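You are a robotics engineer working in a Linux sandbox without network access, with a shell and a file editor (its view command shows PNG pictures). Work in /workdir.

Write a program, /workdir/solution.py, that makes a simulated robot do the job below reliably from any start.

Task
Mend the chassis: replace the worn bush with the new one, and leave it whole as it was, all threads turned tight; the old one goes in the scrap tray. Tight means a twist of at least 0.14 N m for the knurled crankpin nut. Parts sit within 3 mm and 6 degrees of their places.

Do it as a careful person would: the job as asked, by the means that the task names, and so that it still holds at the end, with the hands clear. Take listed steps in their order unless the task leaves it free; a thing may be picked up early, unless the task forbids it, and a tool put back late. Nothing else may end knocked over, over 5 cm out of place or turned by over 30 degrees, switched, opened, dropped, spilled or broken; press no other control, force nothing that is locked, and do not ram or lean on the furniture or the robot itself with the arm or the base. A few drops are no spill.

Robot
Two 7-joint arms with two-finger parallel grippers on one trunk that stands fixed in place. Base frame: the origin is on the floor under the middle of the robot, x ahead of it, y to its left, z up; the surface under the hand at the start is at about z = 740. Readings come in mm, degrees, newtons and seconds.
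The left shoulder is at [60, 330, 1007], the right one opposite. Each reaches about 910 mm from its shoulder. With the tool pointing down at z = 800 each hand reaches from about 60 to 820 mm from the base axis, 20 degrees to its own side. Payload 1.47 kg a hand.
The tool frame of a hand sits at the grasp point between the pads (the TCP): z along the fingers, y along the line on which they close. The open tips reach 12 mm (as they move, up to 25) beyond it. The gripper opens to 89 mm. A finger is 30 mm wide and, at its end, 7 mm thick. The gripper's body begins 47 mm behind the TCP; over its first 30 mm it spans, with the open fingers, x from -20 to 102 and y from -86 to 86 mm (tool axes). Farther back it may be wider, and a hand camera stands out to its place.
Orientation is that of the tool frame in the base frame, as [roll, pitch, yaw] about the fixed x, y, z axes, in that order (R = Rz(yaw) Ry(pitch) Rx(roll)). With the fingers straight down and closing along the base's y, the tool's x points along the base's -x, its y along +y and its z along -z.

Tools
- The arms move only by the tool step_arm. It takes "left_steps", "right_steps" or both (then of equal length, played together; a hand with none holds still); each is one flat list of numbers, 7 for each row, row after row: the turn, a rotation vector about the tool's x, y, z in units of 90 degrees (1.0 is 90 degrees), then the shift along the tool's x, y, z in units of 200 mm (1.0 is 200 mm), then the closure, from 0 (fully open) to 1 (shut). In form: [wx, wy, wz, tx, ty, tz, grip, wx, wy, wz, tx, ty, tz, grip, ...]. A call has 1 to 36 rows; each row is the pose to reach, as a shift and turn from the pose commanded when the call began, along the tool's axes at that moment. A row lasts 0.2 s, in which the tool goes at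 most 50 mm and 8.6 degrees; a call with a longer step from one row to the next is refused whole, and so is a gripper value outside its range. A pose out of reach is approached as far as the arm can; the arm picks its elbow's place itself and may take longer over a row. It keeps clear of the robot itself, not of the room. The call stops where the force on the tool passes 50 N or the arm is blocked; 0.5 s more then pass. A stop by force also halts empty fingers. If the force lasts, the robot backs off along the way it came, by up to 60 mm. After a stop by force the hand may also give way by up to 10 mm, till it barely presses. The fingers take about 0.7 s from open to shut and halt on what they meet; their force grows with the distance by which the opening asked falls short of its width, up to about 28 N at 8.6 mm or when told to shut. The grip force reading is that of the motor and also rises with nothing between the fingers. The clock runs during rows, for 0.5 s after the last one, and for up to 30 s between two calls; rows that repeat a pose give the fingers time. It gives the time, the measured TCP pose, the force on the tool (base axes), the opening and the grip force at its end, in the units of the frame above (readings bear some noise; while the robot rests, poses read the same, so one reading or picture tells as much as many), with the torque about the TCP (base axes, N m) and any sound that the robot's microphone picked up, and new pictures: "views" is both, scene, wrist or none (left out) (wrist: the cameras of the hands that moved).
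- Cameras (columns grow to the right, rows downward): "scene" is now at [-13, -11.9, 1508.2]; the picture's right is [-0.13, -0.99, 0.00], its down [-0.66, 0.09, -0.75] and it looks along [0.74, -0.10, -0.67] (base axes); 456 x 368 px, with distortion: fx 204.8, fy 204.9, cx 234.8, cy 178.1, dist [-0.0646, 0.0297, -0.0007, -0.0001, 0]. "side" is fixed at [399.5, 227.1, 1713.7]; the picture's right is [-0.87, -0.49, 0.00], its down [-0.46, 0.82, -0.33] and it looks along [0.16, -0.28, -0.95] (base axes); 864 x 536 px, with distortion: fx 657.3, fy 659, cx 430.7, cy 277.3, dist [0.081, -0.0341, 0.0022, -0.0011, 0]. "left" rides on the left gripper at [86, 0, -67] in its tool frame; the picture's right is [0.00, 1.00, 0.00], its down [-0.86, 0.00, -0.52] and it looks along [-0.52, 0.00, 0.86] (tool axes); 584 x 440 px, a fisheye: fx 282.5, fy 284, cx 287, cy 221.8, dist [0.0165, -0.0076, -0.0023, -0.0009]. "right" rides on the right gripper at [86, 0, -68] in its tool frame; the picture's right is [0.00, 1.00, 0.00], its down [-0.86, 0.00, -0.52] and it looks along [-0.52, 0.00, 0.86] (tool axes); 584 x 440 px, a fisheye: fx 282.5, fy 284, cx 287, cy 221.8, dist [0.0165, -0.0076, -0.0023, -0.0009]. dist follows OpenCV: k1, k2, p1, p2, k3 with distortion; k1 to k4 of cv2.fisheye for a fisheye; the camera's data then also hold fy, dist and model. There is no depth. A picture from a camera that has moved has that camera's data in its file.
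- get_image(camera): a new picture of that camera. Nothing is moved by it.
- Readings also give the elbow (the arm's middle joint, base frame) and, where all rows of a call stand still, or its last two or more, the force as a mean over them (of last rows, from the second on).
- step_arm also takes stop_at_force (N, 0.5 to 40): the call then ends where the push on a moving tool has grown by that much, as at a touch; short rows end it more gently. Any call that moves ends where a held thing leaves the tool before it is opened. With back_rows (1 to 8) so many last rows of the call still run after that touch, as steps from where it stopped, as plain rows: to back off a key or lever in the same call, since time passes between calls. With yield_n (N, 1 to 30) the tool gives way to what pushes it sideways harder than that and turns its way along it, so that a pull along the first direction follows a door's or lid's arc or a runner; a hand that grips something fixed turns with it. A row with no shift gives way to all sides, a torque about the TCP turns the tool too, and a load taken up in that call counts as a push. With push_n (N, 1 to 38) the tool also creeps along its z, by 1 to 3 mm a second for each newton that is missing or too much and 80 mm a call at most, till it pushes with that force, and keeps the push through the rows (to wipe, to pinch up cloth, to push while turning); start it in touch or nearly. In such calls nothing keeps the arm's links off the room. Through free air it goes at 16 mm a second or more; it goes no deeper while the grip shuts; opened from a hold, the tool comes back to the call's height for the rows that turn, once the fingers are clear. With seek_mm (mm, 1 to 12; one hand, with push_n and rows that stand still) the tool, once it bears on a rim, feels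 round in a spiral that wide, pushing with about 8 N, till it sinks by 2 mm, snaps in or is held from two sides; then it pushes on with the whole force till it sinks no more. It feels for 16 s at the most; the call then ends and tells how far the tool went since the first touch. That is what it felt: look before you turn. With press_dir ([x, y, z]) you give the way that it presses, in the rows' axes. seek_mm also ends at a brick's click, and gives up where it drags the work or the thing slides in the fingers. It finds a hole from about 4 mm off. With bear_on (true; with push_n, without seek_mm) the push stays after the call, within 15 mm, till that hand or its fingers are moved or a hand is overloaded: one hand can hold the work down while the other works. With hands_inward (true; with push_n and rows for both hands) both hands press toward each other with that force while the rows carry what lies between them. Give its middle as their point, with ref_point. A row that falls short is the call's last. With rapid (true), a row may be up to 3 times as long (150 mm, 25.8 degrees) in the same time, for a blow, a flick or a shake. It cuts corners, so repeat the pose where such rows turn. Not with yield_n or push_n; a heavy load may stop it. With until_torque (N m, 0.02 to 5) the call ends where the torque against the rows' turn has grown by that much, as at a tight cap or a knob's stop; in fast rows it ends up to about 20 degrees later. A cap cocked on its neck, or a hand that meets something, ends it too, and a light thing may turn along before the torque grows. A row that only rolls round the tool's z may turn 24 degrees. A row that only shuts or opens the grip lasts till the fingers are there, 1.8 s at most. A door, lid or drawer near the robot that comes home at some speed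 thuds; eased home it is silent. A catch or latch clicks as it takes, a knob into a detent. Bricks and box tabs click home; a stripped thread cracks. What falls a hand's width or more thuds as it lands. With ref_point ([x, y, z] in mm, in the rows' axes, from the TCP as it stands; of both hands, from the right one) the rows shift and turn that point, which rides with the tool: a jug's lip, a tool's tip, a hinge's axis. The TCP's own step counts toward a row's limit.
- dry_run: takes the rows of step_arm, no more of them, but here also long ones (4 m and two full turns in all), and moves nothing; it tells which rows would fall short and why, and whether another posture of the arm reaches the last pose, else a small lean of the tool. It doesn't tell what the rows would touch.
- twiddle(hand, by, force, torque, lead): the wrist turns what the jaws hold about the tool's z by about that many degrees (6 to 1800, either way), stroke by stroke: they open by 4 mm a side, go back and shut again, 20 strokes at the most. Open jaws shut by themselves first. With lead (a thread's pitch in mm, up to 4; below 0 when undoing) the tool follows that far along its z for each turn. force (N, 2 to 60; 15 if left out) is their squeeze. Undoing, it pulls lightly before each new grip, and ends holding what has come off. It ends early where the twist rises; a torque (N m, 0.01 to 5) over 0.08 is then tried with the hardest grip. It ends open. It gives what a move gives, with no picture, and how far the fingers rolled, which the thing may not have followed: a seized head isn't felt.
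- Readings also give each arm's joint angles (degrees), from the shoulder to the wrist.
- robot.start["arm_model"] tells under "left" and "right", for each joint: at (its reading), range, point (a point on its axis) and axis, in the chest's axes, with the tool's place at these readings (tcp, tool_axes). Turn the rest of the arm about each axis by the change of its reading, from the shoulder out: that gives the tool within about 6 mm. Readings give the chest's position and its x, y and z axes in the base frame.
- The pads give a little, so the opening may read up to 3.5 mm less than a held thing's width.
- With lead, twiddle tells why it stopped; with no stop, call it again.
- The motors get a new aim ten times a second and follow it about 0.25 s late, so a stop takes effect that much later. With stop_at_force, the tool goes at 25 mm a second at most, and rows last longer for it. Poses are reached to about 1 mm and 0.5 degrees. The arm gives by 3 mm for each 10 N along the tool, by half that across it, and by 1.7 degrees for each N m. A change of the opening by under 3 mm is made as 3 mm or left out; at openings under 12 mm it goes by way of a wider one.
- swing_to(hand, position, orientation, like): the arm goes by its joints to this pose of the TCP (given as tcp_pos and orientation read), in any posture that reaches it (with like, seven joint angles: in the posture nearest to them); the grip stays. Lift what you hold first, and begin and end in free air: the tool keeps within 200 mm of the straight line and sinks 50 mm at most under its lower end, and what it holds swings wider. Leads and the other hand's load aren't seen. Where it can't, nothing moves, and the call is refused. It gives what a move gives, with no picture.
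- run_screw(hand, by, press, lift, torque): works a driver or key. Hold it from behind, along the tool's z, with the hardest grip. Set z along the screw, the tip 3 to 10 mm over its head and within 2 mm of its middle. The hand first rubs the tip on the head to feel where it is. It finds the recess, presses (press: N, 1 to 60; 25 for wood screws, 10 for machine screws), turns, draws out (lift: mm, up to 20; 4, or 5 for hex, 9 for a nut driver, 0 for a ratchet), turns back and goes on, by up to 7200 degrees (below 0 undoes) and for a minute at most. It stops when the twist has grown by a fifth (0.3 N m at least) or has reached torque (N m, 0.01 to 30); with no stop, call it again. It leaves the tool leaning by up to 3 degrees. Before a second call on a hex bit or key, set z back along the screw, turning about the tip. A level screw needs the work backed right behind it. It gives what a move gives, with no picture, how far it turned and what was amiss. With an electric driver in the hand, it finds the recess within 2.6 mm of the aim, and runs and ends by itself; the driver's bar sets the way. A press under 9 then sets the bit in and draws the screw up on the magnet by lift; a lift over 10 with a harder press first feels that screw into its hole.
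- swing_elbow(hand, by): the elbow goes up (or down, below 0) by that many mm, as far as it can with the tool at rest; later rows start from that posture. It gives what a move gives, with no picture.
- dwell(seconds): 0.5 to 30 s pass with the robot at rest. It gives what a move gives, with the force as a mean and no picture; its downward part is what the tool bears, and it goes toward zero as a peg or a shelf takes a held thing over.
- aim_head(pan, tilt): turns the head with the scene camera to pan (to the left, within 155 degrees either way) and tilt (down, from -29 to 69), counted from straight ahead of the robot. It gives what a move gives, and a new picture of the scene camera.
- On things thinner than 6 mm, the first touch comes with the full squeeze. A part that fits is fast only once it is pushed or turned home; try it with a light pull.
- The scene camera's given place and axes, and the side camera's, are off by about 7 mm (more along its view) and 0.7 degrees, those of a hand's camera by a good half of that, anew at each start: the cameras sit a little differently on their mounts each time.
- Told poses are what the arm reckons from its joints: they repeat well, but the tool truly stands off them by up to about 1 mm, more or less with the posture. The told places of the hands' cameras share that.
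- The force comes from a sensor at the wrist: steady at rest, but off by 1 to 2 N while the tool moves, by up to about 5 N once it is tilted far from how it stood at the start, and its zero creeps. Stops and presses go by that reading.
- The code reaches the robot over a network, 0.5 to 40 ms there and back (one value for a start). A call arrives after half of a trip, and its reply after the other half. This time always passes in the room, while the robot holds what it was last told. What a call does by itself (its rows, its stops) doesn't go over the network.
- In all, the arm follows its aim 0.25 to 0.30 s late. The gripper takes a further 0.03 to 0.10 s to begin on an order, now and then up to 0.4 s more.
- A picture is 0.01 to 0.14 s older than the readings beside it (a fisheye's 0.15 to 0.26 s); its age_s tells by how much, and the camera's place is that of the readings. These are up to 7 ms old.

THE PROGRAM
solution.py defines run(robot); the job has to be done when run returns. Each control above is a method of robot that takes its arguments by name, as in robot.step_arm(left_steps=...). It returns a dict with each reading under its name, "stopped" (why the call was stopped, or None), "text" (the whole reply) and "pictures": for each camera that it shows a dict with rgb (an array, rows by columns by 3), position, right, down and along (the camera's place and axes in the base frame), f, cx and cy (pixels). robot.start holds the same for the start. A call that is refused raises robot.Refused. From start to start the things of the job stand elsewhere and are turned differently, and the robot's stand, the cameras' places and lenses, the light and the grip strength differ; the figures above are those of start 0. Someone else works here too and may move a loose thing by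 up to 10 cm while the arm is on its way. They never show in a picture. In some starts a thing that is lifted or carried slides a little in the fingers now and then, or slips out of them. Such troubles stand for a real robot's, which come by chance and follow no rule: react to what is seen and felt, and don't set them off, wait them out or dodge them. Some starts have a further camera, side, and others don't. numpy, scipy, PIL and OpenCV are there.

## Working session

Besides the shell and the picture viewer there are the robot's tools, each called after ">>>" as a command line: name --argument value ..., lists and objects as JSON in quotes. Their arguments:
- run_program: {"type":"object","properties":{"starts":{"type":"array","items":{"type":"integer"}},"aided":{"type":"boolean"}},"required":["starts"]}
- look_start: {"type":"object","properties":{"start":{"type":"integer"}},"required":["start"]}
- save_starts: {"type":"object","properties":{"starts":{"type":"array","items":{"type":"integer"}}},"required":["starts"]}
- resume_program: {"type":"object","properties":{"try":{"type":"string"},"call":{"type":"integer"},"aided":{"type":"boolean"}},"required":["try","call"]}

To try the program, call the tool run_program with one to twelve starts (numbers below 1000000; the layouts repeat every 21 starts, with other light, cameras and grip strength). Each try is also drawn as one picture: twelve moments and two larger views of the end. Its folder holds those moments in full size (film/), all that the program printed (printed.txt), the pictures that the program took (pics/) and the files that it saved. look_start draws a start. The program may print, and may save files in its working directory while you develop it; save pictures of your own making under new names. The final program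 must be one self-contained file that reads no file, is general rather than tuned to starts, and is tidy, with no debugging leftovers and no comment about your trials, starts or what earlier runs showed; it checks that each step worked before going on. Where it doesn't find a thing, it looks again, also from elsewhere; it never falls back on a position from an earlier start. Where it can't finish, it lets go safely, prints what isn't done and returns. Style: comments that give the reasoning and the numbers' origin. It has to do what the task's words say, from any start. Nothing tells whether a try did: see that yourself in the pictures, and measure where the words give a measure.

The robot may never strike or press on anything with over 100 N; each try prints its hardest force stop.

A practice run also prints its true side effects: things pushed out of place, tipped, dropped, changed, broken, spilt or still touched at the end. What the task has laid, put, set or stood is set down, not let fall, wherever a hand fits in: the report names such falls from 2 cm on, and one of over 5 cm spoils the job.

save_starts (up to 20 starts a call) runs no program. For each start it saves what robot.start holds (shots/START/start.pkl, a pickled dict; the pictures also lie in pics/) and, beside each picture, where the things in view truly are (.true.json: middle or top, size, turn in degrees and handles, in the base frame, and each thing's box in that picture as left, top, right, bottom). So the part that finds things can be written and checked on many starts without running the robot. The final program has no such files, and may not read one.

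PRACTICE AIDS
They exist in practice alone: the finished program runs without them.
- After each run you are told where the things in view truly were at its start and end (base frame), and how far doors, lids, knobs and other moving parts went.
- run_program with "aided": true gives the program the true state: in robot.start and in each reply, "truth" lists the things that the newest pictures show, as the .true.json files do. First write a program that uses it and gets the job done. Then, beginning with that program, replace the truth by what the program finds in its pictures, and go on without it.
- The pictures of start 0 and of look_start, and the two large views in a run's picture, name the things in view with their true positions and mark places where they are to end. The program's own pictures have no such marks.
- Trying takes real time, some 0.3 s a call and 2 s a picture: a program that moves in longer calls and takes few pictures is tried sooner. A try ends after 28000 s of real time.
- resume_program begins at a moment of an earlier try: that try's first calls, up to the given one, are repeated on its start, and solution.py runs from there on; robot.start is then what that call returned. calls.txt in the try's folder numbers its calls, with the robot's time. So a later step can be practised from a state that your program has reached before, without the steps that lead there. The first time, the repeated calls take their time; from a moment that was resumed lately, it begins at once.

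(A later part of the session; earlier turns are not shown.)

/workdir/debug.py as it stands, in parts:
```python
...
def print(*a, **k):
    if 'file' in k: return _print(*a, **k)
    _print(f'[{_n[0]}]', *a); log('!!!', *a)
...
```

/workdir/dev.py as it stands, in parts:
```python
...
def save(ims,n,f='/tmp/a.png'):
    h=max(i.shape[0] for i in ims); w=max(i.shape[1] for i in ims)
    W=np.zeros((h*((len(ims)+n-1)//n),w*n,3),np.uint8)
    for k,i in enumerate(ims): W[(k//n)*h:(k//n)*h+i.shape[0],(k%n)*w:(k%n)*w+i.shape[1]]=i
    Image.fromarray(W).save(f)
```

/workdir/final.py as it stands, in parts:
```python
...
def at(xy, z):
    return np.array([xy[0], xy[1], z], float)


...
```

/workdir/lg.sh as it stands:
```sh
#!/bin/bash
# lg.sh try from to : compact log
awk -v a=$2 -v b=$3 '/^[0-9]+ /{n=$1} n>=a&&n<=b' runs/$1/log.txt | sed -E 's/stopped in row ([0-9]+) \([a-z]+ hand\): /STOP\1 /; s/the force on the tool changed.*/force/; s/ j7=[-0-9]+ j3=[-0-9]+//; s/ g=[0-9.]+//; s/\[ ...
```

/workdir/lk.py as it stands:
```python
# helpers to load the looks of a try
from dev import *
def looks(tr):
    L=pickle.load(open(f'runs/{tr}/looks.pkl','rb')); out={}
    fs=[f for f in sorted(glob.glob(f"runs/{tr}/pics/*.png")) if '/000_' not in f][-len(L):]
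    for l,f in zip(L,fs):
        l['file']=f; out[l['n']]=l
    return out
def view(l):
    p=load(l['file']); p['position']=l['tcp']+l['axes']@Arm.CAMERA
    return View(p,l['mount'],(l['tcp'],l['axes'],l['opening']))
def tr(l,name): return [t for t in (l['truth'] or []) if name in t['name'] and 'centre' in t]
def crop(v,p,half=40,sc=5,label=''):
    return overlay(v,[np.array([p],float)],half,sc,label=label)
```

>>> run_program --starts '[0,1,4,6,8,12,13,14,17,2,3,5]' --aided true

```text
start 0: the program ran to its end; ended at 931 s after 555 calls; force stops 0; side effects: none; picture: runs/022_start0/film.png
truly, at the start (base frame, mm): new bush middle [732.0, 236.0, 747.0], turned -63.0 degrees; crankpin bush middle [659.0, -120.0, 808.0], turned -90.0 degrees; short coupling rod middle [659.0, -20.0, 810.0], turned -90.0 degrees; knurled crankpin nut middle [659.0, 80.0, 822.0], turned -90.0 degrees; knurled crankpin nut middle [659.0, -120.0, 822.0], turned -90.0 degrees; worn bush middle [659.0, 80.0, 808.0], turned -90.0 degrees; tray top [521.0, -252.0, 744.0], turned -109.0 degrees; scrap tray middle [521.0, -252.0, 754.0], turned -109.0 degrees
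truly, at the end (base frame, mm): new bush middle [659.0, 80.0, 808.0], turned 133.0 degrees; crankpin bush middle [659.0, -120.0, 808.0], turned -89.0 degrees; short coupling rod middle [431.0, -45.0, 745.0], turned -107.0 degrees; knurled crankpin nut middle [531.0, 130.0, 746.0], turned -3.0 degrees; knurled crankpin nut middle [530.0, -89.0, 746.0], turned -57.0 degrees; worn bush middle [522.0, -254.0, 751.0], turned -122.0 degrees; tray top [521.0, -252.0, 744.0], turned -109.0 degrees; scrap tray middle [521.0, -252.0, 754.0], turned -109.0 degrees; fire bar middle [445.0, -637.0, 764.0], turned 0.0 degrees; fire bar middle [445.0, -670.0, 764.0], turned 0.0 degrees; fire bar middle [445.0, -703.0, 764.0], turned 0.0 degrees
[61] DROP left nut 30  [(array([-87.4,  53.6,   6. ]), 0), (array([   0.6, -199.4,   82. ]), 0)]
[89] RESULT left nut True
[115] DROP right nut 20  [(array([-128. ,  250.2,    6. ]), 0), (array([-26. ,  -5.8,  67. ]), 77)]
[164] Trouble: the right nut is nowhere to be seen.
[214] Trouble: the right nut is nowhere to be seen.
[240] Trouble: the right nut lay badly.
[282] Trouble: the right nut slipped from the fingers.
[311] RESULT right nut True
[323] DROP rod 30  [(array([-67.7, -21.6,  34. ]), 22)]
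[351] RESULT rod True
[373] DROP worn bush 10 moving [(array([-77.4,  37.6,   7. ]), 0)]
[406] RESULT worn bush True
[422] DROP new bush 25  [(array([-13.4,  10.6,  76. ]), 67)]
[454] Trouble: the new bush lay badly.
[501] Trouble: the new bush had to be turned over.
[523] Trouble: the new bush slipped from the fingers.
[553] RESULT new bush True

start 1: the program ran to its end; ended at 932 s after 589 calls; force stops 0; side effects: none; picture: runs/022_start1/film.png
truly, at the start (base frame, mm): new bush middle [550.0, 226.0, 747.0], turned -43.0 degrees; crankpin bush middle [659.0, -70.0, 808.0], turned -90.0 degrees; short coupling rod middle [659.0, 30.0, 810.0], turned -90.0 degrees; knurled crankpin nut middle [659.0, 130.0, 822.0], turned -90.0 degrees; knurled crankpin nut middle [659.0, -70.0, 822.0], turned -90.0 degrees; worn bush middle [659.0, 130.0, 808.0], turned -90.0 degrees; tray top [512.0, -162.0, 744.0], turned -113.0 degrees; scrap tray middle [512.0, -162.0, 754.0], turned -113.0 degrees
truly, at the end (base frame, mm): new bush middle [659.0, 130.0, 808.0], turned 125.0 degrees; crankpin bush middle [659.0, -70.0, 808.0], turned -90.0 degrees; short coupling rod middle [431.0, 49.0, 745.0], turned -84.0 degrees; knurled crankpin nut middle [531.0, 90.0, 746.0], turned -151.0 degrees; knurled crankpin nut middle [530.0, -108.0, 753.0], turned 170.0 degrees; worn bush middle [500.0, -155.0, 751.0], turned -28.0 degrees; tray top [496.0, -159.0, 744.0], turned -10.0 degrees; scrap tray middle [496.0, -159.0, 754.0], turned -10.0 degrees; fire bar middle [445.0, -587.0, 764.0], turned 0.0 degrees; fire bar middle [445.0, -620.0, 764.0], turned 0.0 degrees; fire bar middle [445.0, -653.0, 764.0], turned 0.0 degrees; fire bar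 middle [445.0, -686.0, 764.0], turned 0.0 degrees
[61] DROP left nut 25  [(array([-148.8,  -21.8,    6. ]), 180), (array([   0.2, -199.8,   82. ]), 0)]
[89] RESULT left nut True
[115] DROP right nut 25  [(array([-128.2,  160.4,    6. ]), 180), (array([ -89.2, -104.6,   13. ]), 90)]
[152] Trouble: the fingers met something over the right nut.
[171] Trouble: the right nut does not show under the fingers.
[188] Trouble: the right nut lay badly.
[217] Trouble: the fingers met something over the right nut.
[236] Trouble: the right nut lay badly.
[262] Trouble: the fingers met something over the right nut.
[281] Trouble: the right nut lay badly.
[307] Trouble: the fingers met something over the right nut.
[326] Trouble: the right nut lay badly.
[354] Trouble: the fingers met something over the right nut.
[354] RESULT right nut False
[369] DROP rod 10  [(array([-86. ,  -8.7,   5. ]), 0)]
[396] RESULT rod True
[417] DROP worn bush 20  [(array([-117.8,    3.2,   11. ]), 5)]
[438] Trouble: the worn bush slipped from the fingers.
[439] Trouble: the right hand fell short of [539. 133. 960.]: stopped in row 1 (right hand): the held thing left the tool; the commanded pose is now the measured one.
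[475] RESULT worn bush True
[491] DROP new bush 35  [(array([-131.8,   18.2,    7. ]), 180)]
[513] Trouble: the new bush slipped from the fingers.
[554] Trouble: the new bush had to be turned over.
[587] RESULT new bush True

start 4: the program ran to its end; ended at 575 s after 350 calls; force stops 0; side effects: none; picture: runs/022_start4/film.png
truly, at the start (base frame, mm): new bush middle [506.0, 106.0, 747.0], turned -176.0 degrees; crankpin bush middle [609.0, -20.0, 808.0], turned -90.0 degrees; short coupling rod middle [609.0, 80.0, 810.0], turned -90.0 degrees; knurled crankpin nut middle [609.0, 180.0, 822.0], turned -90.0 degrees; knurled crankpin nut middle [609.0, -20.0, 822.0], turned -90.0 degrees; worn bush middle [609.0, 180.0, 808.0], turned -90.0 degrees; tray top [495.0, -251.0, 744.0], turned -91.0 degrees; scrap tray middle [495.0, -251.0, 754.0], turned -91.0 degrees
truly, at the end (base frame, mm): new bush middle [609.0, 180.0, 808.0], turned -169.0 degrees; crankpin bush middle [609.0, -20.0, 808.0], turned -90.0 degrees; short coupling rod middle [369.0, 89.0, 745.0], turned -111.0 degrees; knurled crankpin nut middle [492.0, 250.0, 746.0], turned 37.0 degrees; knurled crankpin nut middle [471.0, -70.0, 746.0], turned -26.0 degrees; worn bush middle [504.0, -262.0, 751.0], turned -105.0 degrees; tray top [495.0, -251.0, 744.0], turned -91.0 degrees; scrap tray middle [495.0, -251.0, 754.0], turned -91.0 degrees; fire bar middle [395.0, -537.0, 764.0], turned 0.0 degrees; fire bar middle [395.0, -570.0, 764.0], turned 0.0 degrees; chassis leaflet middle [860.0, 176.0, 873.0], turned -92.0 degrees; fire bar middle [395.0, -603.0, 764.0], turned 0.0 degrees; fire bar middle [395.0, -636.0, 764.0], turned 0.0 degrees; fire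 bar middle [395.0, -669.0, 764.0], turned 0.0 degrees
[61] DROP left nut 0  [(array([ 0.1, -1.2, 90. ]), 0), (array([   0.1, -201.2,   82. ]), 0)]
[90] RESULT left nut True
[116] DROP right nut 0  [(array([-116.5,  270. ,    6. ]), 0), (array([ 0.5, -0. , 90. ]), 0)]
[143] RESULT right nut True
[156] DROP rod 40  [(array([-79.7,  40.4,   9. ]), 177)]
[178] Trouble: the fingers met something over the rod.
[196] Trouble: the rod lay badly.
[235] RESULT rod True
[255] DROP worn bush 35  [(array([-69.9,  -8.2,   7. ]), 180)]
[286] RESULT worn bush True
[297] Trouble: the new bush slipped from the fingers.
[321] DROP new bush 0  [(array([ 0.1, -2.2, 77. ]), 12)]
[348] RESULT new bush True

start 6: the program ran to its end; ended at 557 s after 335 calls; force stops 0; side effects: none; picture: runs/022_start6/film.png
truly, at the start (base frame, mm): new bush middle [661.0, 297.0, 747.0], turned -176.0 degrees; crankpin bush middle [609.0, -70.0, 808.0], turned -90.0 degrees; short coupling rod middle [609.0, 30.0, 810.0], turned -90.0 degrees; knurled crankpin nut middle [609.0, 130.0, 822.0], turned -90.0 degrees; knurled crankpin nut middle [609.0, -70.0, 822.0], turned -90.0 degrees; worn bush middle [609.0, 130.0, 808.0], turned -90.0 degrees; tray top [697.0, -333.0, 744.0], turned -121.0 degrees; scrap tray middle [697.0, -333.0, 754.0], turned -121.0 degrees
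truly, at the end (base frame, mm): new bush middle [609.0, 130.0, 808.0], turned 37.0 degrees; crankpin bush middle [609.0, -70.0, 808.0], turned -89.0 degrees; short coupling rod middle [431.0, 11.0, 745.0], turned -99.0 degrees; knurled crankpin nut middle [489.0, 210.0, 746.0], turned 59.0 degrees; knurled crankpin nut middle [491.0, -150.0, 746.0], turned -37.0 degrees; worn bush middle [698.0, -333.0, 751.0], turned -142.0 degrees; tray top [697.0, -333.0, 744.0], turned -121.0 degrees; scrap tray middle [697.0, -333.0, 754.0], turned -121.0 degrees; fire bar middle [395.0, -587.0, 764.0], turned 0.0 degrees; fire bar middle [395.0, -620.0, 764.0], turned 0.0 degrees; fire bar middle [395.0, -653.0, 764.0], turned 0.0 degrees; fire bar middle [395.0, -686.0, 764.0], turned 0.0 degrees
[61] DROP left nut 30 moving [(array([-145.7,   54.5,    6. ]), 0), (array([   0.3, -199.5,   82. ]), 0)]
[89] RESULT left nut True
[115] DROP right nut 0  [(array([-119.7,  280.2,    6. ]), 0), (array([ 0.3,  0.2, 90. ]), 0)]
[142] RESULT right nut True
[155] DROP rod 20  [(array([-94.7,  35.3,   5. ]), 0)]
[182] RESULT rod True
[202] DROP worn bush 0  [(array([ 0.3,  0.5, 68. ]), 0)]
[249] RESULT worn bush True
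[265] DROP new bush 40  [(array([-23.7,  33.5,  62. ]), 0)]
[294] Trouble: the new bush lay badly.
[333] RESULT new bush True

start 8: the program ran to its end; ended at 1550 s after 815 calls; force stops 0; side effects: none; picture: runs/022_start8/film.png
truly, at the start (base frame, mm): new bush middle [523.0, 308.0, 747.0], turned 137.0 degrees; crankpin bush middle [609.0, -20.0, 808.0], turned -90.0 degrees; short coupling rod middle [609.0, 80.0, 810.0], turned -90.0 degrees; knurled crankpin nut middle [609.0, 180.0, 822.0], turned -90.0 degrees; knurled crankpin nut middle [609.0, -20.0, 822.0], turned -90.0 degrees; worn bush middle [609.0, 180.0, 808.0], turned -90.0 degrees; tray top [600.0, -283.0, 744.0], turned -87.0 degrees; scrap tray middle [600.0, -283.0, 754.0], turned -87.0 degrees
truly, at the end (base frame, mm): 
[61] DROP left nut 35 moving [(array([-72.1,  27.4,   6. ]), 0), (array([  -0.1, -200.6,   82. ]), 0)]
[90] RESULT left nut True
[116] DROP right nut 40 moving [(array([-139.2,  210. ,    6. ]), 0), (array([-27.2, -16. ,  69. ]), 47)]
[158] Trouble: the right nut is nowhere to be seen.
[201] Trouble: the right nut is nowhere to be seen.
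[244] Trouble: the right nut is nowhere to be seen.
[287] Trouble: the right nut is nowhere to be seen.
[330] Trouble: the right nut is nowhere to be seen.
[373] Trouble: the right nut is nowhere to be seen.
[416] Trouble: the right nut is nowhere to be seen.
[459] Trouble: the right nut is nowhere to be seen.
[502] Trouble: the right nut is nowhere to be seen.
[545] Trouble: the right nut is nowhere to be seen.
[545] RESULT right nut False
[557] DROP rod 35  [(array([-114.2,  -22.3,    5. ]), 180)]
[584] RESULT rod True
[605] DROP worn bush 35 moving []
[621] Trouble: the worn bush lay badly.
[646] Trouble: the worn bush does not show under the fingers.
[684] RESULT worn bush True
[699] DROP new bush 25 moving []
[715] Trouble: the new bush lay badly.
[763] Trouble: the new bush had to be turned over.
[786] Trouble: the new bush slipped from the fingers.
[813] RESULT new bush True

start 12: the program ran to its end; ended at 1479 s after 801 calls; force stops 0; side effects: none; picture: runs/022_start12/film.png
truly, at the start (base frame, mm): new bush middle [458.0, 263.0, 747.0], turned -75.0 degrees; crankpin bush middle [609.0, -120.0, 808.0], turned -90.0 degrees; short coupling rod middle [609.0, -20.0, 810.0], turned -90.0 degrees; knurled crankpin nut middle [609.0, 80.0, 822.0], turned -90.0 degrees; knurled crankpin nut middle [609.0, -120.0, 822.0], turned -90.0 degrees; worn bush middle [609.0, 80.0, 808.0], turned -90.0 degrees; tray top [593.0, -336.0, 744.0], turned -81.0 degrees; scrap tray middle [593.0, -336.0, 754.0], turned -81.0 degrees
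truly, at the end (base frame, mm): new bush middle [609.0, 80.0, 808.0], turned 138.0 degrees; crankpin bush middle [609.0, -120.0, 808.0], turned -90.0 degrees; short coupling rod middle [470.0, -68.0, 745.0], turned -93.0 degrees; knurled crankpin nut middle [491.0, 150.0, 746.0], turned 53.0 degrees; knurled crankpin nut middle [535.0, -105.0, 753.0], turned -131.0 degrees; worn bush middle [595.0, -336.0, 751.0], turned -90.0 degrees; tray top [594.0, -336.0, 744.0], turned -81.0 degrees; scrap tray middle [594.0, -336.0, 754.0], turned -81.0 degrees; fire bar middle [395.0, -637.0, 764.0], turned 0.0 degrees; chassis leaflet middle [859.0, -120.0, 873.0], turned -93.0 degrees; fire bar middle [395.0, -670.0, 764.0], turned 0.0 degrees
[66] DROP left nut 0  [(array([-0.5,  0.6, 90. ]), 0), (array([  -0.5, -199.4,   82. ]), 0)]
[95] RESULT left nut True
[121] DROP right nut 35  [(array([-118.1,  270.2,    6. ]), 0), (array([-32.1,  17.2,  61. ]), 0)]
[170] Trouble: the right nut is nowhere to be seen.
[220] Trouble: the right nut is nowhere to be seen.
[270] Trouble: the right nut is nowhere to be seen.
[320] Trouble: the right nut is nowhere to be seen.
[370] Trouble: the right nut is nowhere to be seen.
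[420] Trouble: the right nut is nowhere to be seen.
[470] Trouble: the right nut is nowhere to be seen.
[520] Trouble: the right nut is nowhere to be seen.
[570] Trouble: the right nut is nowhere to be seen.
[620] Trouble: the right nut is nowhere to be seen.
[620] RESULT right nut False
[632] DROP rod 25 moving [(array([-95.3,  28.4,   5. ]), 0)]
[662] RESULT rod True
[684] DROP worn bush 35  [(array([-113.5,   19.6,    7. ]), 0)]
[715] RESULT worn bush True
[730] DROP new bush 25  [(array([-27.5,  28.6,  62. ]), 0)]
[759] Trouble: the new bush lay badly.
[799] RESULT new bush True

start 13: the program ran to its end; ended at 2293 s after 1171 calls; force stops 0; side effects: none; picture: runs/022_start13/film.png
truly, at the start (base frame, mm): new bush middle [707.0, 363.0, 747.0], turned 107.0 degrees; crankpin bush middle [659.0, -70.0, 808.0], turned -90.0 degrees; short coupling rod middle [659.0, 30.0, 810.0], turned -90.0 degrees; knurled crankpin nut middle [659.0, 130.0, 822.0], turned -90.0 degrees; knurled crankpin nut middle [659.0, -70.0, 822.0], turned -90.0 degrees; worn bush middle [659.0, 130.0, 808.0], turned -90.0 degrees; tray top [647.0, -264.0, 744.0], turned -74.0 degrees; fire bar middle [445.0, -653.0, 764.0], turned 0.0 degrees; fire bar middle [445.0, -620.0, 764.0], turned 0.0 degrees; fire bar middle [445.0, -686.0, 764.0], turned 0.0 degrees; fire bar middle [445.0, -587.0, 764.0], turned 0.0 degrees; fire bar middle [445.0, -719.0, 764.0], turned 0.0 degrees; ashpan middle [452.0, -855.0, 765.0], turned -90.0 degrees
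truly, at the end (base frame, mm): 
[61] DROP left nut 35  [(array([-29.7, -18.8,  61. ]), 0), (array([   0.3, -199.8,   82. ]), 0)]
[86] Trouble: the fingers did not find the left nut where it seemed to be.
[137] Trouble: the left nut is nowhere to be seen.
[187] Trouble: the left nut is nowhere to be seen.
[237] Trouble: the left nut is nowhere to be seen.
[287] Trouble: the left nut is nowhere to be seen.
[337] Trouble: the left nut is nowhere to be seen.
[387] Trouble: the left nut is nowhere to be seen.
[437] Trouble: the left nut is nowhere to be seen.
[487] Trouble: the left nut is nowhere to be seen.
[537] Trouble: the left nut is nowhere to be seen.
[537] RESULT left nut False
[561] DROP right nut 25 moving [(array([-30. , 180.7,  61. ]), 0), (array([-22. , -27.3,  68. ]), 83)]
[578] Trouble: the fingers did not find the right nut where it seemed to be.
[630] Trouble: the right nut is nowhere to be seen.
[680] Trouble: the right nut is nowhere to be seen.
[730] Trouble: the right nut is nowhere to be seen.
[780] Trouble: the right nut is nowhere to be seen.
[830] Trouble: the right nut is nowhere to be seen.
[880] Trouble: the right nut is nowhere to be seen.
[930] Trouble: the right nut is nowhere to be seen.
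[980] Trouble: the right nut is nowhere to be seen.
[1030] Trouble: the right nut is nowhere to be seen.
[1030] RESULT right nut False
[1042] DROP rod 40  [(array([-99.9, -35.1,   5. ]), 180)]
[1075] RESULT rod True
[1096] DROP worn bush 25 moving []
[1127] RESULT worn bush True
[1142] DROP new bush 0  []
[1169] RESULT new bush True

start 14: the program ran to its end; ended at 543 s after 321 calls; force stops 0; side effects: none; picture: runs/022_start14/film.png
truly, at the start (base frame, mm): new bush middle [637.0, 325.0, 747.0], turned 144.0 degrees; crankpin bush middle [659.0, -20.0, 808.0], turned -90.0 degrees; short coupling rod middle [659.0, 80.0, 810.0], turned -90.0 degrees; knurled crankpin nut middle [659.0, 180.0, 822.0], turned -90.0 degrees; knurled crankpin nut middle [659.0, -20.0, 822.0], turned -90.0 degrees; worn bush middle [659.0, 180.0, 808.0], turned -90.0 degrees; tray top [687.0, -282.0, 744.0], turned -74.0 degrees; scrap tray middle [687.0, -282.0, 754.0], turned -74.0 degrees
truly, at the end (base frame, mm): 
[61] DROP left nut 30  [(array([-114.1,    2.9,    8. ]), 177), (array([  -0.1, -200.1,   82. ]), 0)]
[89] RESULT left nut True
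[115] DROP right nut 35 moving []
[145] RESULT right nut True
[158] DROP rod 0  []
[186] RESULT rod True
[206] DROP worn bush 40 moving []
[256] RESULT worn bush True
[263] Trouble: the new bush does not show under the fingers.
[289] DROP new bush 20  []
[319] RESULT new bush True

start 17: the program ran to its end; ended at 753 s after 461 calls; force stops 0; side effects: none; picture: runs/022_start17/film.png
truly, at the start (base frame, mm): new bush middle [664.0, 380.0, 747.0], turned -138.0 degrees; crankpin bush middle [659.0, 30.0, 808.0], turned -90.0 degrees; short coupling rod middle [659.0, 130.0, 810.0], turned -90.0 degrees; knurled crankpin nut middle [659.0, 230.0, 822.0], turned -90.0 degrees; knurled crankpin nut middle [659.0, 30.0, 822.0], turned -90.0 degrees; worn bush middle [659.0, 230.0, 808.0], turned -90.0 degrees; tray top [530.0, -180.0, 744.0], turned -91.0 degrees; scrap tray middle [530.0, -180.0, 754.0], turned -91.0 degrees
truly, at the end (base frame, mm): new bush middle [659.0, 230.0, 808.0], turned -177.0 degrees; crankpin bush middle [659.0, 30.0, 808.0], turned -89.0 degrees; short coupling rod middle [561.0, 145.0, 745.0], turned -114.0 degrees; knurled crankpin nut middle [530.0, 290.0, 746.0], turned 39.0 degrees; knurled crankpin nut middle [529.0, -10.0, 746.0], turned -25.0 degrees; worn bush middle [532.0, -181.0, 751.0], turned -171.0 degrees; tray top [530.0, -180.0, 744.0], turned -91.0 degrees; fire bar middle [445.0, -487.0, 764.0], turned 0.0 degrees; fire bar middle [445.0, -520.0, 764.0], turned 0.0 degrees; scrap tray middle [530.0, -180.0, 754.0], turned -91.0 degrees; fire bar middle [445.0, -553.0, 764.0], turned 0.0 degrees; fire bar middle [445.0, -586.0, 764.0], turned 0.0 degrees; fire bar middle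 [445.0, -619.0, 764.0], turned 0.0 degrees; chassis leaflet middle [899.0, 193.0, 873.0], turned -100.0 degrees
[75] DROP left nut 30  [(array([-27. ,  16.4,  68. ]), 41), (array([   0. , -200.6,   82. ]), 0)]
[100] Trouble: the left nut lay badly.
[136] RESULT left nut True
[160] DROP right nut 40  [(array([-129.1,  259.8,    6. ]), 0), (array([-117.1,   -2.2,    6. ]), 0)]
[188] RESULT right nut True
[200] DROP rod 35 moving [(array([-60. ,   3.6,   5. ]), 0)]
[228] Trouble: the rod came to bear too high.
[263] RESULT rod True
[279] DROP worn bush 10  [(array([-83. , -49.6,  13. ]), 17)]
[297] Trouble: the fingers met something over the worn bush.
[314] Trouble: the worn bush lay badly.
[372] RESULT worn bush True
[390] DROP new bush 20  [(array([  2. , -31.6,  65. ]), 13)]
[421] Trouble: the new bush lay badly.
[459] RESULT new bush True

start 2: the program ran to its end; ended at 2405 s after 1200 calls; force stops 0; side effects: none; picture: runs/022_start2/film.png
truly, at the start (base frame, mm): new bush middle [699.0, 380.0, 747.0], turned -86.0 degrees; crankpin bush middle [609.0, 30.0, 808.0], turned -90.0 degrees; short coupling rod middle [609.0, 130.0, 810.0], turned -90.0 degrees; knurled crankpin nut middle [609.0, 230.0, 822.0], turned -90.0 degrees; knurled crankpin nut middle [609.0, 30.0, 822.0], turned -90.0 degrees; worn bush middle [609.0, 230.0, 808.0], turned -90.0 degrees; tray top [625.0, -203.0, 744.0], turned -89.0 degrees; scrap tray middle [625.0, -203.0, 754.0], turned -89.0 degrees
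truly, at the end (base frame, mm): new bush middle [429.0, 209.0, 747.0], turned 60.0 degrees; crankpin bush middle [609.0, 30.0, 808.0], turned -88.0 degrees; short coupling rod middle [522.0, 129.0, 745.0], turned -99.0 degrees; knurled crankpin nut middle [489.0, 312.0, 746.0], turned -65.0 degrees; knurled crankpin nut middle [491.0, -50.0, 746.0], turned -31.0 degrees; worn bush middle [609.0, 230.0, 808.0], turned -99.0 degrees; tray top [625.0, -203.0, 744.0], turned -89.0 degrees; scrap tray middle [625.0, -203.0, 754.0], turned -89.0 degrees; fire bar middle [395.0, -487.0, 764.0], turned 0.0 degrees; fire bar middle [395.0, -520.0, 764.0], turned 0.0 degrees; fire bar middle [395.0, -553.0, 764.0], turned 0.0 degrees; fire bar middle [395.0, -586.0, 764.0], turned 0.0 degrees; fire bar middle [395.0, -619.0, 764.0], turned 0.0 degrees
[75] DROP left nut 40 moving [(array([-91.6,  12.1,   6. ]), 180), (array([   0.4, -199.9,   82. ]), 0)]
[104] RESULT left nut True
[128] DROP right nut 30  [(array([-118.3,  281. ,    6. ]), 180), (array([-61.3, -23. ,   6. ]), 0)]
[156] RESULT right nut True
[168] DROP rod 20  [(array([-20.5,   0.1,  70. ]), 47)]
[224] Trouble: the rod is nowhere to be seen.
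[280] Trouble: the rod is nowhere to be seen.
[336] Trouble: the rod is nowhere to be seen.
[392] Trouble: the rod is nowhere to be seen.
[448] Trouble: the rod is nowhere to be seen.
[499] Trouble: the rod is nowhere to be seen.
[555] Trouble: the rod is nowhere to be seen.
[611] Trouble: the rod is nowhere to be seen.
[667] Trouble: the rod is nowhere to be seen.
[718] Trouble: the rod is nowhere to be seen.
[718] RESULT rod False
[730] Trouble: the fingers met something over the worn bush.
[737] Trouble: the fingers met something over the worn bush.
[744] Trouble: the fingers met something over the worn bush.
[751] Trouble: the fingers met something over the worn bush.
[758] Trouble: the fingers met something over the worn bush.
[765] Trouble: the fingers met something over the worn bush.
[772] Trouble: the fingers met something over the worn bush.
[779] Trouble: the fingers met something over the worn bush.
[786] Trouble: the fingers met something over the worn bush.
[793] Trouble: the fingers met something over the worn bush.
[808] DROP new bush 40  [(array([-99.6,  89.1,  16. ]), 25)]
[827] Trouble: the fingers met something over the new bush.
[845] Trouble: the new bush lay badly.
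[889] Trouble: the new bush does not slide on to its pin.
[932] Trouble: the new bush does not slide on to its pin.
[975] Trouble: the new bush does not slide on to its pin.
[1018] Trouble: the new bush does not slide on to its pin.
[1061] Trouble: the new bush does not slide on to its pin.
[1104] Trouble: the new bush does not slide on to its pin.
[1147] Trouble: the new bush does not slide on to its pin.
[1190] Trouble: the new bush does not slide on to its pin.
[1190] RESULT new bush False

start 3: the program crashed; ended at 127 s after 58 calls; force stops 0; side effects: none; picture: runs/022_start3/film.png
truly, at the start (base frame, mm): new bush middle [484.0, 102.0, 747.0], turned 62.0 degrees; crankpin bush middle [659.0, -170.0, 808.0], turned -90.0 degrees; short coupling rod middle [659.0, -70.0, 810.0], turned -90.0 degrees; knurled crankpin nut middle [659.0, 30.0, 822.0], turned -90.0 degrees; knurled crankpin nut middle [659.0, -170.0, 822.0], turned -90.0 degrees; worn bush middle [659.0, 30.0, 808.0], turned -90.0 degrees; tray top [561.0, -23.0, 744.0], turned 87.0 degrees; scrap tray middle [561.0, -23.0, 754.0], turned 87.0 degrees
truly, at the end (base frame, mm): new bush middle [484.0, 102.0, 747.0], turned 62.0 degrees; crankpin bush middle [659.0, -170.0, 808.0], turned -90.0 degrees; short coupling rod middle [659.0, -70.0, 810.0], turned -90.0 degrees; knurled crankpin nut middle [659.0, 30.0, 830.0], turned -9.0 degrees; knurled crankpin nut middle [659.0, -170.0, 822.0], turned -90.0 degrees; worn bush middle [659.0, 30.0, 808.0], turned -90.0 degrees; tray top [561.0, -23.0, 744.0], turned 87.0 degrees; scrap tray middle [561.0, -23.0, 754.0], turned 87.0 degrees; chassis leaflet middle [886.0, 50.0, 873.0], turned -95.0 degrees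; fire bar middle [445.0, -687.0, 764.0], turned 0.0 degrees
Traceback (most recent call last):
  File "solution.py", line 1400, in run
    for nut in job.nuts: test(nut, 'nut', lambda: off(nut), lambda: retake(nut))
                         ~~~~^^^^^^^^^^^^^^^^^^^^^^^^^^^^^^^^^^^^^^^^^^^^^^^^^^^
  File "solution.py", line 1390, in test
    drop(part, key)
    ~~~~^^^^^^^^^^^
  File "solution.py", line 1371, in drop
    arm.rise()
    ~~~~~~~~^^
  File "solution.py", line 621, in rise
    self.go(at(self.tcp, CARRY))
    ~~~~~~~^^^^^^^^^^^^^^^^^^^^^
  File "solution.py", line 615, in go
    stopped = self.play(rows)
  File "solution.py", line 592, in play
    return self.order(self.robot.step_arm, **{self.name + "_steps": steps}, views=views, **options)
           ~~~~~~~~~~^^^^^^^^^^^^^^^^^^^^^^^^^^^^^^^^^^^^^^^^^^^^^^^^^^^^^^^^^^^^^^^^^^^^^^^^^^^^^^
  File "solution.py", line 1330, in play
    return _play(self, control, **options)
  File "solution.py", line 584, in order
    raise Trouble(f"the {part.name} slipped from the fingers")
<run_path>.Trouble: the left nut slipped from the fingers

start 5: the program ran to its end; ended at 1904 s after 1063 calls; force stops 0; side effects: none; picture: runs/022_start5/film.png
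truly, at the start (base frame, mm): new bush middle [488.0, 258.0, 747.0], turned 28.0 degrees; crankpin bush middle [609.0, -170.0, 808.0], turned -90.0 degrees; short coupling rod middle [609.0, -70.0, 810.0], turned -90.0 degrees; knurled crankpin nut middle [609.0, 30.0, 822.0], turned -90.0 degrees; knurled crankpin nut middle [609.0, -170.0, 822.0], turned -90.0 degrees; worn bush middle [609.0, 30.0, 808.0], turned -90.0 degrees; tray top [521.0, -371.0, 744.0], turned -65.0 degrees; scrap tray middle [521.0, -371.0, 754.0], turned -65.0 degrees
truly, at the end (base frame, mm): new bush middle [609.0, 30.0, 808.0], turned 24.0 degrees; crankpin bush middle [609.0, -170.0, 808.0], turned -90.0 degrees; short coupling rod middle [472.0, -116.0, 758.0], turned -85.0 degrees; knurled crankpin nut middle [491.0, 109.0, 746.0], turned -128.0 degrees; knurled crankpin nut middle [584.0, -196.0, 801.0], turned -20.0 degrees; worn bush middle [522.0, -373.0, 751.0], turned -149.0 degrees; tray top [521.0, -371.0, 744.0], turned -65.0 degrees; scrap tray middle [521.0, -371.0, 754.0], turned -65.0 degrees; fire bar middle [395.0, -687.0, 764.0], turned 0.0 degrees
[66] DROP left nut 35  [(array([-105.5,  -38.3,    6. ]), 180), (array([  -0.5, -200.3,   82. ]), 0)]
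[96] RESULT left nut True
[122] DROP right nut 35  [(array([-117.7,  278.5,    6. ]), 180), (array([-25.7, -24.5,  61. ]), 0)]
[145] Trouble: the fingers did not find the right nut where it seemed to be.
[197] Trouble: the right nut is nowhere to be seen.
[247] Trouble: the right nut is nowhere to be seen.
[297] Trouble: the right nut is nowhere to be seen.
[347] Trouble: the right nut is nowhere to be seen.
[397] Trouble: the right nut is nowhere to be seen.
[447] Trouble: the right nut is nowhere to be seen.
[497] Trouble: the right nut is nowhere to be seen.
[547] Trouble: the right nut is nowhere to be seen.
[597] Trouble: the right nut is nowhere to be seen.
[597] RESULT right nut False
[609] DROP rod 25  [(array([-80.1,  -8.4,  18. ]), 90)]
[625] Trouble: the rod lay badly.
[649] Trouble: the rod lay badly.
[673] Trouble: the rod lay badly.
[697] Trouble: the rod lay badly.
[721] Trouble: the rod lay badly.
[745] Trouble: the rod lay badly.
[769] Trouble: the rod lay badly.
[793] Trouble: the rod lay badly.
[817] Trouble: the rod lay badly.
[841] Trouble: the rod lay badly.
[841] RESULT rod False
[871] DROP worn bush 35 moving [(array([-13.5, -10.3,  76. ]), 66)]
[891] Trouble: the fingers did not find the worn bush where it seemed to be.
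[923] Trouble: the worn bush lay badly.
[949] Trouble: the worn bush does not show under the fingers.
[987] RESULT worn bush True
[1002] DROP new bush 25  [(array([-14.5,   8.7,  76. ]), 64)]
[1061] RESULT new bush True
```

```bash
cd /workdir && ./lg.sh 022_start1 125 217 170 | grep -v "^ [|T]" | grep -v "^ fit.*14, 14" | grep -v "open<\|travel" | head -90
```

```text
125 257s r go<rise<let_go p=[659. -70.1 872.9] yaw=-11 F=[-0.3 0.1 0. ] Mz=0.00 w=38.3 
128 260s r still<look<look p=[634.5 -71.4 877.1] yaw=-11 F=[0. 0.1 0. ] Mz=0.00 w=60.3 
 match right nut share=0.35 [751.6 -51.2] 0
132 264s r still<look<look p=[634.2 -71.1 875. ] yaw=-191 F=[-0.1 0. -0.3] Mz=0.00 w=60.3 
 match right nut share=0.32 [689.1 -106.2] 0
136 270s r still<look<look p=[559.8 -129.7 1019.9] yaw=-13 F=[-0.1 0.2 0. ] Mz=0.00 w=88.4 
 match right nut share=0.59 [562.7 -200.2] 0
139 277s r still<look<look p=[561.9 -200.5 875. ] yaw=-21 F=[-0.1 -0.2 0.3] Mz=0.00 w=60.3 
143 281s r still<look<look p=[562.2 -200.7 875. ] yaw=-110 F=[0. 0.2 0. ] Mz=0.00 w=60.3 
 tell_lie right nut nut_on_rim_outline [562.7 -200.2] 150 score=0.31
147 286s r still<look<look p=[562.3 -200.3 875. ] yaw=-210 F=[0. 0.3 -0.1] Mz=0.00 w=40.3 
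 match right nut share=0.69 [560.2 -197.7] 0
148 290s r feel_to<take<lift p=[562.4 -199.9 804.5] yaw=-210 F=[0. 0.1 0. ] Mz=0.00 w=40.3 
149 291s r still<look<look p=[562.7 -199.8 805. ] yaw=-210 F=[0.2 0.2 0.1] Mz=0.00 w=40.3 
 fit right nut score=0.35 [560.55, -196.73, 740.0] dz=0.0 turn=150.00 spans=(8, 8, 0, 0)
150 291s r go<take<lift p=[561.1 -196.6 805. ] yaw=-210 F=[-0.1 0.1 0. ] Mz=-0.01 w=40.3 
151 293s r feel_to<take<lift p=[560.6 -196.4 792.2] yaw=-210 F=[-0.3 -0.4 1.2] Mz=0.01 w=40.3 STOP6 force
152 294s r feel_to<take<lift p=[560.7 -196.1 792.3] yaw=-210 F=[-0.3 -0.5 1. ] Mz=0.00 w=40.3 STOP2 force
!!! Trouble: the fingers met something over the right nut.
154 296s r go<rise<let_go p=[560.1 -196.9 874.2] yaw=-210 F=[-0.4 0.4 0.1] Mz=0.00 w=44.4 
158 301s r still<look<look p=[560.4 -197.1 874.3] yaw=-20 F=[0. 0.2 0.3] Mz=0.00 w=60.3 
 match right nut share=0.60 [568.1 -201.7] 0
161 304s r still<look<look p=[568.7 -201.2 875.2] yaw=-21 F=[0. 0. 0.] Mz=-0.01 w=60.3 
165 307s r still<look<look p=[568.2 -202. 875.3] yaw=-110 F=[0.1 -0.1 0. ] Mz=0.00 w=60.3 
 tell_lie right nut nut_on_rim_outline [568.1 -201.7] 150 score=0.30
169 312s r still<look<look p=[568. -202.2 875.1] yaw=-30 F=[0.1 0.1 0. ] Mz=0.00 w=40.3 
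 match right nut share=0.55 [563.1 -199.2] 0
170 316s r feel_to<take<lift p=[568.3 -202.6 804.2] yaw=-30 F=[0.4 0.1 0. ] Mz=0.00 w=40.3 
171 317s r still<look<look p=[568.3 -202.6 804.6] yaw=-30 F=[0.1 0. 0. ] Mz=0.01 w=40.3 
 fit right nut score=0.19 [559.86, -196.77, 740.0] dz=0.0 turn=150.00 spans=(8, 8, 0, 0)
!!! Trouble: the right nut does not show under the fingers.
173 319s r go<rise<let_go p=[568.9 -201.9 875.2] yaw=-30 F=[0.2 0.1 0.1] Mz=0.00 w=44.4 
176 321s r still<look<look p=[559. -197. 875.5] yaw=-20 F=[0.4 0.2 0.1] Mz=0.00 w=60.3 
 match right nut share=0.60 [564.9 -199.3] 0
179 324s r still<look<look p=[565.2 -198.8 874.7] yaw=-20 F=[0. 0.2 0.1] Mz=0.01 w=60.3 
183 328s r still<look<look p=[565.8 -200.2 875.8] yaw=-110 F=[0.1 0.2 0. ] Mz=0.00 w=60.3 
 tell_lie right nut nut_on_rim_outline [564.9 -199.3] 150 score=0.30
186 338s r feel_to<rescue<find_again p=[564.2 -199. 767.5] yaw=-130 F=[-0.4 -0.9 2.1] Mz=0.04 w=44.4 
187 344s r still<shut<rescue p=[566. -198. 769.4] yaw=-130 F=[0.4 -0.1 4.5] Mz=-0.07 w=15.7 
188 347s r feel_to<rescue<find_again p=[564.2 -198.9 795.5] yaw=-130 F=[0. 0.1 -3.4] Mz=0.01 w=15.7 
!!! Trouble: the right nut lay badly.
192 352s r still<look<look p=[550.3 -9. 873.6] yaw=-2 F=[0.2 -0.1 -3.3] Mz=0.00 w=15.7 
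 match scrap tray share=0.63 [556.6 -73.1] 182
 match new bush share=0.99 [544.1 216.9] 0
 match left nut share=0.96 [528.1 89.9] 0
194 355s r still<look<look p=[550.6 -230.4 876.5] yaw=-23 F=[0.2 0.1 -3.4] Mz=0.00 w=15.7 
 match scrap tray share=0.36 [534.1 -233.1] 180
195 360s r feel_to<set_down<put_aside p=[550.8 -230.6 792.1] yaw=-23 F=[0.3 -0.1 -3.3] Mz=0.00 w=15.7 
196 363s r feel_to<set_down<put_aside p=[551.3 -230.8 769.5] yaw=-23 F=[-0.3 0. 0.5] Mz=0.02 w=15.7 STOP12 force
197 364s r feel_to<set_down<put_aside p=[551.3 -230.7 769.5] yaw=-23 F=[0.1 0. 1.6] Mz=0.04 w=15.7 STOP3 force
199 366s r go<rise<set_down p=[550.2 -231.2 874.3] yaw=-23 F=[0.5 0.1 -0.2] Mz=0.00 w=29.9 
202 368s r still<look<look p=[551.1 -230. 875.5] yaw=-23 F=[0.3 -0.1 -0.1] Mz=0.00 w=60.0 
 match right nut share=0.63 [551.3 -230.7] 0
205 371s r still<look<look p=[551.8 -231.3 875.4] yaw=-24 F=[0.2 0.1 0. ] Mz=0.00 w=60.0 
209 375s r still<look<look p=[551.4 -230.2 875. ] yaw=-114 F=[0.1 -0.1 0. ] Mz=0.00 w=60.0 
 tell_lie right nut nut_on_rim_outline [551.3 -230.7] 70 score=0.38
212 378s r still<look<look p=[551.5 -231. 875.3] yaw=-110 F=[0.2 0. 0. ] Mz=0.00 w=40.0 
 match right nut share=0.63 [548.8 -230.7] 0
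213 382s r feel_to<take<lift p=[551.3 -230.8 804.4] yaw=-110 F=[0.2 -0.1 0.3] Mz=0.01 w=40.0 
214 383s r still<look<look p=[551.3 -230.8 804.8] yaw=-110 F=[0.2 -0.1 0.3] Mz=0.00 w=40.0 
 fit right nut score=0.39 [549.35, -228.92, 740.0] dz=0.0 turn=70.00 spans=(8, 8, 0, 0)
215 383s r go<take<lift p=[549.6 -228.6 805.2] yaw=-110 F=[0.3 -0.1 0.1] Mz=0.01 w=40.0 
216 385s r feel_to<take<lift p=[550. -229.4 792.2] yaw=-110 F=[-0.2 -0.2 0.7] Mz=0.01 w=40.0 STOP6 force
217 386s r feel_to<take<lift p=[550. -229.4 792.2] yaw=-110 F=[-0.3 0.1 0.5] Mz=0.00 w=40.0 STOP3 force
!!! Trouble: the fingers met something over the right nut.
```

```bash
cd /workdir && ./lg.sh 022_start13 61 90 170 | grep -v "^ [|]" | grep -v "^ fit.*14, 14" | grep -v "open<" | head -60;  ./lg.sh 022_start5 122 146 170 | grep -v "^ [|]" | grep -v "^ fit.*14, 14" | grep -v "open<" | tail -22; ./lg.sh 022_start12 121 146 170 | grep -v "^ [|]" | grep -v "^ fit.*14, 14" | grep -v "open<" | tail -22
```

```text
62 139s l roll<go<travel p=[630.2 110.1 874.9] yaw=14 F=[0. 0.4 -0.4] Mz=0.00 w=39.6 
63 140s l go<travel<look_at p=[629. 110. 875.5] yaw=14 F=[0. 0. 0.1] Mz=-0.01 w=39.6 
65 141s l still<look<look p=[629. 110. 875.5] yaw=14 F=[0. 0. 0.1] Mz=0.00 w=59.8 
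 T newbush[707,363,747]y107t0 crankpin[659,-70,808]y-90t0 shortcou[659,30,810]y-90t0 knurledc[629,111,801]y-27t0 knurledc[659,-70,822]y-90t0 wornbush[659,130,808]y-90t0 s
 match left nut share=0.00 [629.4 110.2] 0
66 143s l go<travel<take p=[658.5 129.1 874.5] yaw=16 F=[0.1 0.1 -0.1] Mz=-0.01 w=59.8 
68 146s l go<take<felt_on_pin p=[659.3 129.3 874.7] yaw=16 F=[0.1 0.2 0. ] Mz=-0.01 w=39.6 
69 148s l feel_to<take<felt_on_pin p=[658.8 129.3 850.2] yaw=16 F=[0. 0.2 0.1] Mz=0.00 w=39.6 
70 149s l still<shut<shut_on p=[659. 129.7 851.5] yaw=17 F=[-0.7 0.5 2.1] Mz=0.02 w=4.7 
72 150s l go<rise<let_go p=[658.8 129.9 873.9] yaw=17 F=[0.1 -0.1 -0.1] Mz=-0.02 w=37.4 
73 151s l go<travel<look_at p=[629.5 109.6 876.3] yaw=14 F=[0. -0.1 0.2] Mz=0.00 w=37.4 
75 153s l still<look<look p=[629.7 110. 876. ] yaw=14 F=[0. -0.1 0.1] Mz=0.01 w=59.8 
 T newbush[707,363,747]y107t0 crankpin[659,-70,808]y-90t0 shortcou[659,30,810]y-90t0 knurledc[629,111,801]y-27t0 knurledc[659,-70,822]y-90t0 wornbush[659,130,808]y-90t0 s
 match left nut share=0.55 [639.4 112.7] 0
76 156s l roll<go<travel p=[630. 110.5 876.2] yaw=194 F=[0.2 0. -0.1] Mz=0.02 w=59.8 
77 156s l go<travel<look_at p=[630.1 109.5 875.2] yaw=194 F=[0.2 0. 0.2] Mz=0.00 w=59.8 
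79 158s l still<look<look p=[630.1 109.8 875. ] yaw=194 F=[0. 0. 0.] Mz=0.00 w=59.8 
 T newbush[707,363,747]y107t0 crankpin[659,-70,808]y-90t0 shortcou[659,30,810]y-90t0 knurledc[629,111,801]y-27t0 knurledc[659,-70,822]y-90t0 wornbush[659,130,808]y-90t0 s
 match left nut share=0.19 [689.4 97.7] 0
80 160s l roll<go<travel p=[629. 109.7 875.1] yaw=14 F=[0.1 -0.2 0.2] Mz=-0.01 w=59.8 
81 161s l go<travel<rescue p=[632.5 110.6 874.7] yaw=15 F=[0. 0. -0.1] Mz=0.00 w=59.8 
83 166s l feel_to<rescue<find_again p=[632.5 110.1 838.2] yaw=15 F=[-0.3 0.4 1.2] Mz=-0.01 w=43.6 STOP17 force
84 167s l feel_to<rescue<find_again p=[632.6 110.4 838.2] yaw=15 F=[-0.5 0.8 1.5] Mz=0.00 w=43.6 STOP4 force
85 168s l go<rescue<find_again p=[631.4 110.7 840.9] yaw=15 F=[0.3 0.1 0. ] Mz=0.01 w=43.6 
86 169s l still<shut<rescue p=[631.5 110.7 841.1] yaw=15 F=[0.2 0.2 0. ] Mz=0.01 w=0.0 
!!! Trouble: the fingers did not find the left nut where it seemed to be.
88 172s l go<rise<let_go p=[632.2 109.9 874.2] yaw=15 F=[0.2 0.1 0. ] Mz=-0.01 w=38.2 
89 173s l go<travel<look_at p=[639.4 112.9 876.3] yaw=15 F=[0.2 0. 0. ] Mz=-0.01 w=38.2 
 T newbush[488,258,747]y28t0 crankpin[609,-170,808]y-90t0 shortcou[609,-70,810]y-90t0 knurledc[491,109,746]y-128t180 knurledc[583,-194,801]y-18t0 wornbush[609,30,808]y-90
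 match right nut share=-0.00 [582.6 -192.6] 0
126 268s r go<travel<take p=[609.5 -169.1 875.5] yaw=-19 F=[0.5 0. 1. ] Mz=0.00 w=60.1 
128 270s r go<take<felt_on_pin p=[608.8 -169.7 874.6] yaw=-19 F=[0.2 0.1 0.3] Mz=0.00 w=40.0 
129 271s r feel_to<take<felt_on_pin p=[609.3 -169.3 851. ] yaw=-19 F=[0.6 0.4 0.2] Mz=0.00 w=40.0 
130 273s r still<shut<shut_on p=[609.2 -169.4 851.1] yaw=-19 F=[0.1 -0.4 0.6] Mz=0.02 w=5.9 
132 275s r go<rise<let_go p=[608.7 -169.5 875.2] yaw=-19 F=[0.6 -0.1 0. ] Mz=0.00 w=37.6 
133 275s r go<travel<look_at p=[581.9 -192.5 874.4] yaw=-20 F=[0.4 0. 0.5] Mz=0.00 w=37.6 
135 277s r still<look<look p=[582.5 -192.5 874.9] yaw=-20 F=[0.4 -0.2 0. ] Mz=0.00 w=59.6 
 T newbush[488,258,747]y28t0 crankpin[609,-170,808]y-90t0 shortcou[609,-70,810]y-90t0 knurledc[491,109,746]y-128t180 knurledc[583,-194,801]y-18t0 wornbush[609,30,808]y-90
 match right nut share=0.54 [590.1 -192.6] 0
136 279s r roll<go<travel p=[583.3 -192.1 875.4] yaw=-200 F=[0.6 0. 0.1] Mz=0.00 w=59.6 
137 280s r go<travel<look_at p=[582.1 -193.1 875.2] yaw=-200 F=[0.4 0. -0.1] Mz=0.00 w=59.6 
139 282s r still<look<look p=[582.1 -192.9 875. ] yaw=-200 F=[0.4 0. 0.1] Mz=0.00 w=59.6 
 T newbush[488,258,747]y28t0 crankpin[609,-170,808]y-90t0 shortcou[609,-70,810]y-90t0 knurledc[491,109,746]y-128t180 knurledc[583,-194,801]y-18t0 wornbush[609,30,808]y-90
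 match right nut share=0.27 [585.1 -192.6] 0
140 284s r go<travel<rescue p=[582.9 -195.7 874.4] yaw=-160 F=[0.3 -0.2 0. ] Mz=0.00 w=59.6 
142 289s r feel_to<rescue<find_again p=[582.9 -195.9 828.3] yaw=-160 F=[0.4 -0.2 0.6] Mz=0.00 w=43.6 STOP19 force
143 290s r feel_to<rescue<find_again p=[583. -195.8 828.3] yaw=-160 F=[0.2 -0.3 0.9] Mz=0.00 w=43.6 STOP3 force
144 291s r go<rescue<find_again p=[583.1 -195.8 831.4] yaw=-160 F=[0.5 -0.3 0. ] Mz=0.00 w=43.6 
145 292s r still<shut<rescue p=[583.1 -195.9 831.6] yaw=-160 F=[0.4 0.1 0.6] Mz=0.00 w=0.0 
!!! Trouble: the fingers did not find the right nut where it seemed to be.
128 268s r feel_to<take<felt_on_pin p=[608.7 -119.7 851.1] yaw=-14 F=[0.4 -0.5 0. ] Mz=0.01 w=39.9 
129 270s r still<shut<shut_on p=[608.6 -119.8 850.9] yaw=-14 F=[0.2 -0.6 0. ] Mz=0.00 w=7.1 
131 272s r go<rise<let_go p=[608.9 -120. 874.7] yaw=-14 F=[0.1 -0.3 0.1] Mz=0.01 w=37.6 
132 272s r go<travel<look_at p=[577.2 -103.8 875.3] yaw=-12 F=[0.2 -0.1 -0.2] Mz=0.01 w=37.6 
134 274s r still<look<look p=[577.4 -104.1 875. ] yaw=-11 F=[0.2 -0.4 -0.4] Mz=0.01 w=59.6 
 T newbush[458,263,747]y-75t0 crankpin[609,-120,808]y-90t0 shortcou[609,-20,810]y-90t0 knurledc[491,150,746]y53t0 knurledc[577,-103,801]y-11t0 wornbush[609,80,808]y-90t0 
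 match right nut share=0.43 [582.7 -104.3] 0
135 277s r roll<go<travel p=[577.9 -104.8 875. ] yaw=-192 F=[0.3 -0.5 0. ] Mz=0.00 w=59.6 
136 277s r go<travel<look_at p=[577.5 -104.3 875.1] yaw=-191 F=[0.4 -0.4 0. ] Mz=0.00 w=59.6 
138 279s r still<look<look p=[577.5 -104.1 875.1] yaw=-191 F=[0.4 -0.2 0. ] Mz=0.00 w=59.6 
 T newbush[458,263,747]y-75t0 crankpin[609,-120,808]y-90t0 shortcou[609,-20,810]y-90t0 knurledc[491,150,746]y53t0 knurledc[577,-103,801]y-11t0 wornbush[609,80,808]y-90t0 
 match right nut share=0.40 [637.7 -151.8] 0
139 281s r roll<go<travel p=[577.5 -103.8 875.1] yaw=-11 F=[0.3 -0.1 -0.3] Mz=0.00 w=59.6 
140 283s r go<travel<lookouts p=[560. -129.9 1019.2] yaw=-13 F=[0.4 -0.5 -0.8] Mz=0.00 w=59.6 
142 284s r still<look<look p=[559.8 -130. 1020.4] yaw=-14 F=[0.4 -0.4 -0.3] Mz=0.01 w=88.8 
 T newbush[458,263,747]y-75t0 crankpin[609,-120,808]y-90t0 shortcou[609,-20,810]y-90t0 knurledc[491,150,746]y53t0 knurledc[577,-103,801]y-11t0 wornbush[609,80,808]y-90t0 
 match right nut share=0.00 [578.1 -105.3] 0
143 290s r travel<lookouts<<genexpr> p=[570.1 -358.8 1020. ] yaw=-38 F=[0.3 -0.5 -0.1] Mz=0.01 w=88.8 
144 292s l go<travel<lookouts p=[561.1 133.7 1021.2] yaw=13 F=[0. -0.3 -0.5] Mz=0.02 w=39.7 
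146 294s l still<look<look p=[561. 132.7 1021.1] yaw=13 F=[0. 0.1 -0.4] Mz=0.02 w=88.4 
 T newbush[458,263,747]y-75t0 crankpin[609,-120,808]y-90t0 shortcou[609,-20,810]y-90t0 knurledc[491,150,746]y53t0 knurledc[577,-103,801]y-11t0 wornbush[609,80,808]y-90t0 
 match right nut share=0.00 [578.1 -105.3] 0
```

```bash
cd /workdir && cat > t12.py <<'EOF'
from lk import *
ims=[]
for t,ns in (('022_start13',(75,79,)),('022_start5',(135,139)),('022_start12',(134,138)),('022_start0',(128,132)),('022_start8',(122,126,))):
    L=looks(t)
    for n in ns:
        if n not in L:
            print(t,n,[k for k in L if abs(k-n)<12]); n=min(L,key=lambda k:abs(k-n))
        v=view(L[n]); nuts=[x for x in tr(L[n],'nut') if x['centre'][2]>780 and x['centre'][2]<815]
        p=nuts[0]['centre'] if nuts else at(L[n]['tcp'],800)
        ims.append(crop(v,p,50,4,f'{t} {n}'))
save(ims) if 'save' in dir() else None
EOF
grep -n "def save" -A8 dev.py; python t12.py
```

```text
22:def save(ims,n,f='/tmp/a.png'):
23-    h=max(i.shape[0] for i in ims); w=max(i.shape[1] for i in ims)
24-    W=np.zeros((h*((len(ims)+n-1)//n),w*n,3),np.uint8)
25-    for k,i in enumerate(ims): W[(k//n)*h:(k//n)*h+i.shape[0],(k%n)*w:(k%n)*w+i.shape[1]]=i
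26-    Image.fromarray(W).save(f)Traceback (most recent call last):
  File "/workdir/t12.py", line 11, in <module>
    save(ims) if 'save' in dir() else None
    ~~~~^^^^^
TypeError: save() missing 1 required positional argument: 'n'
```

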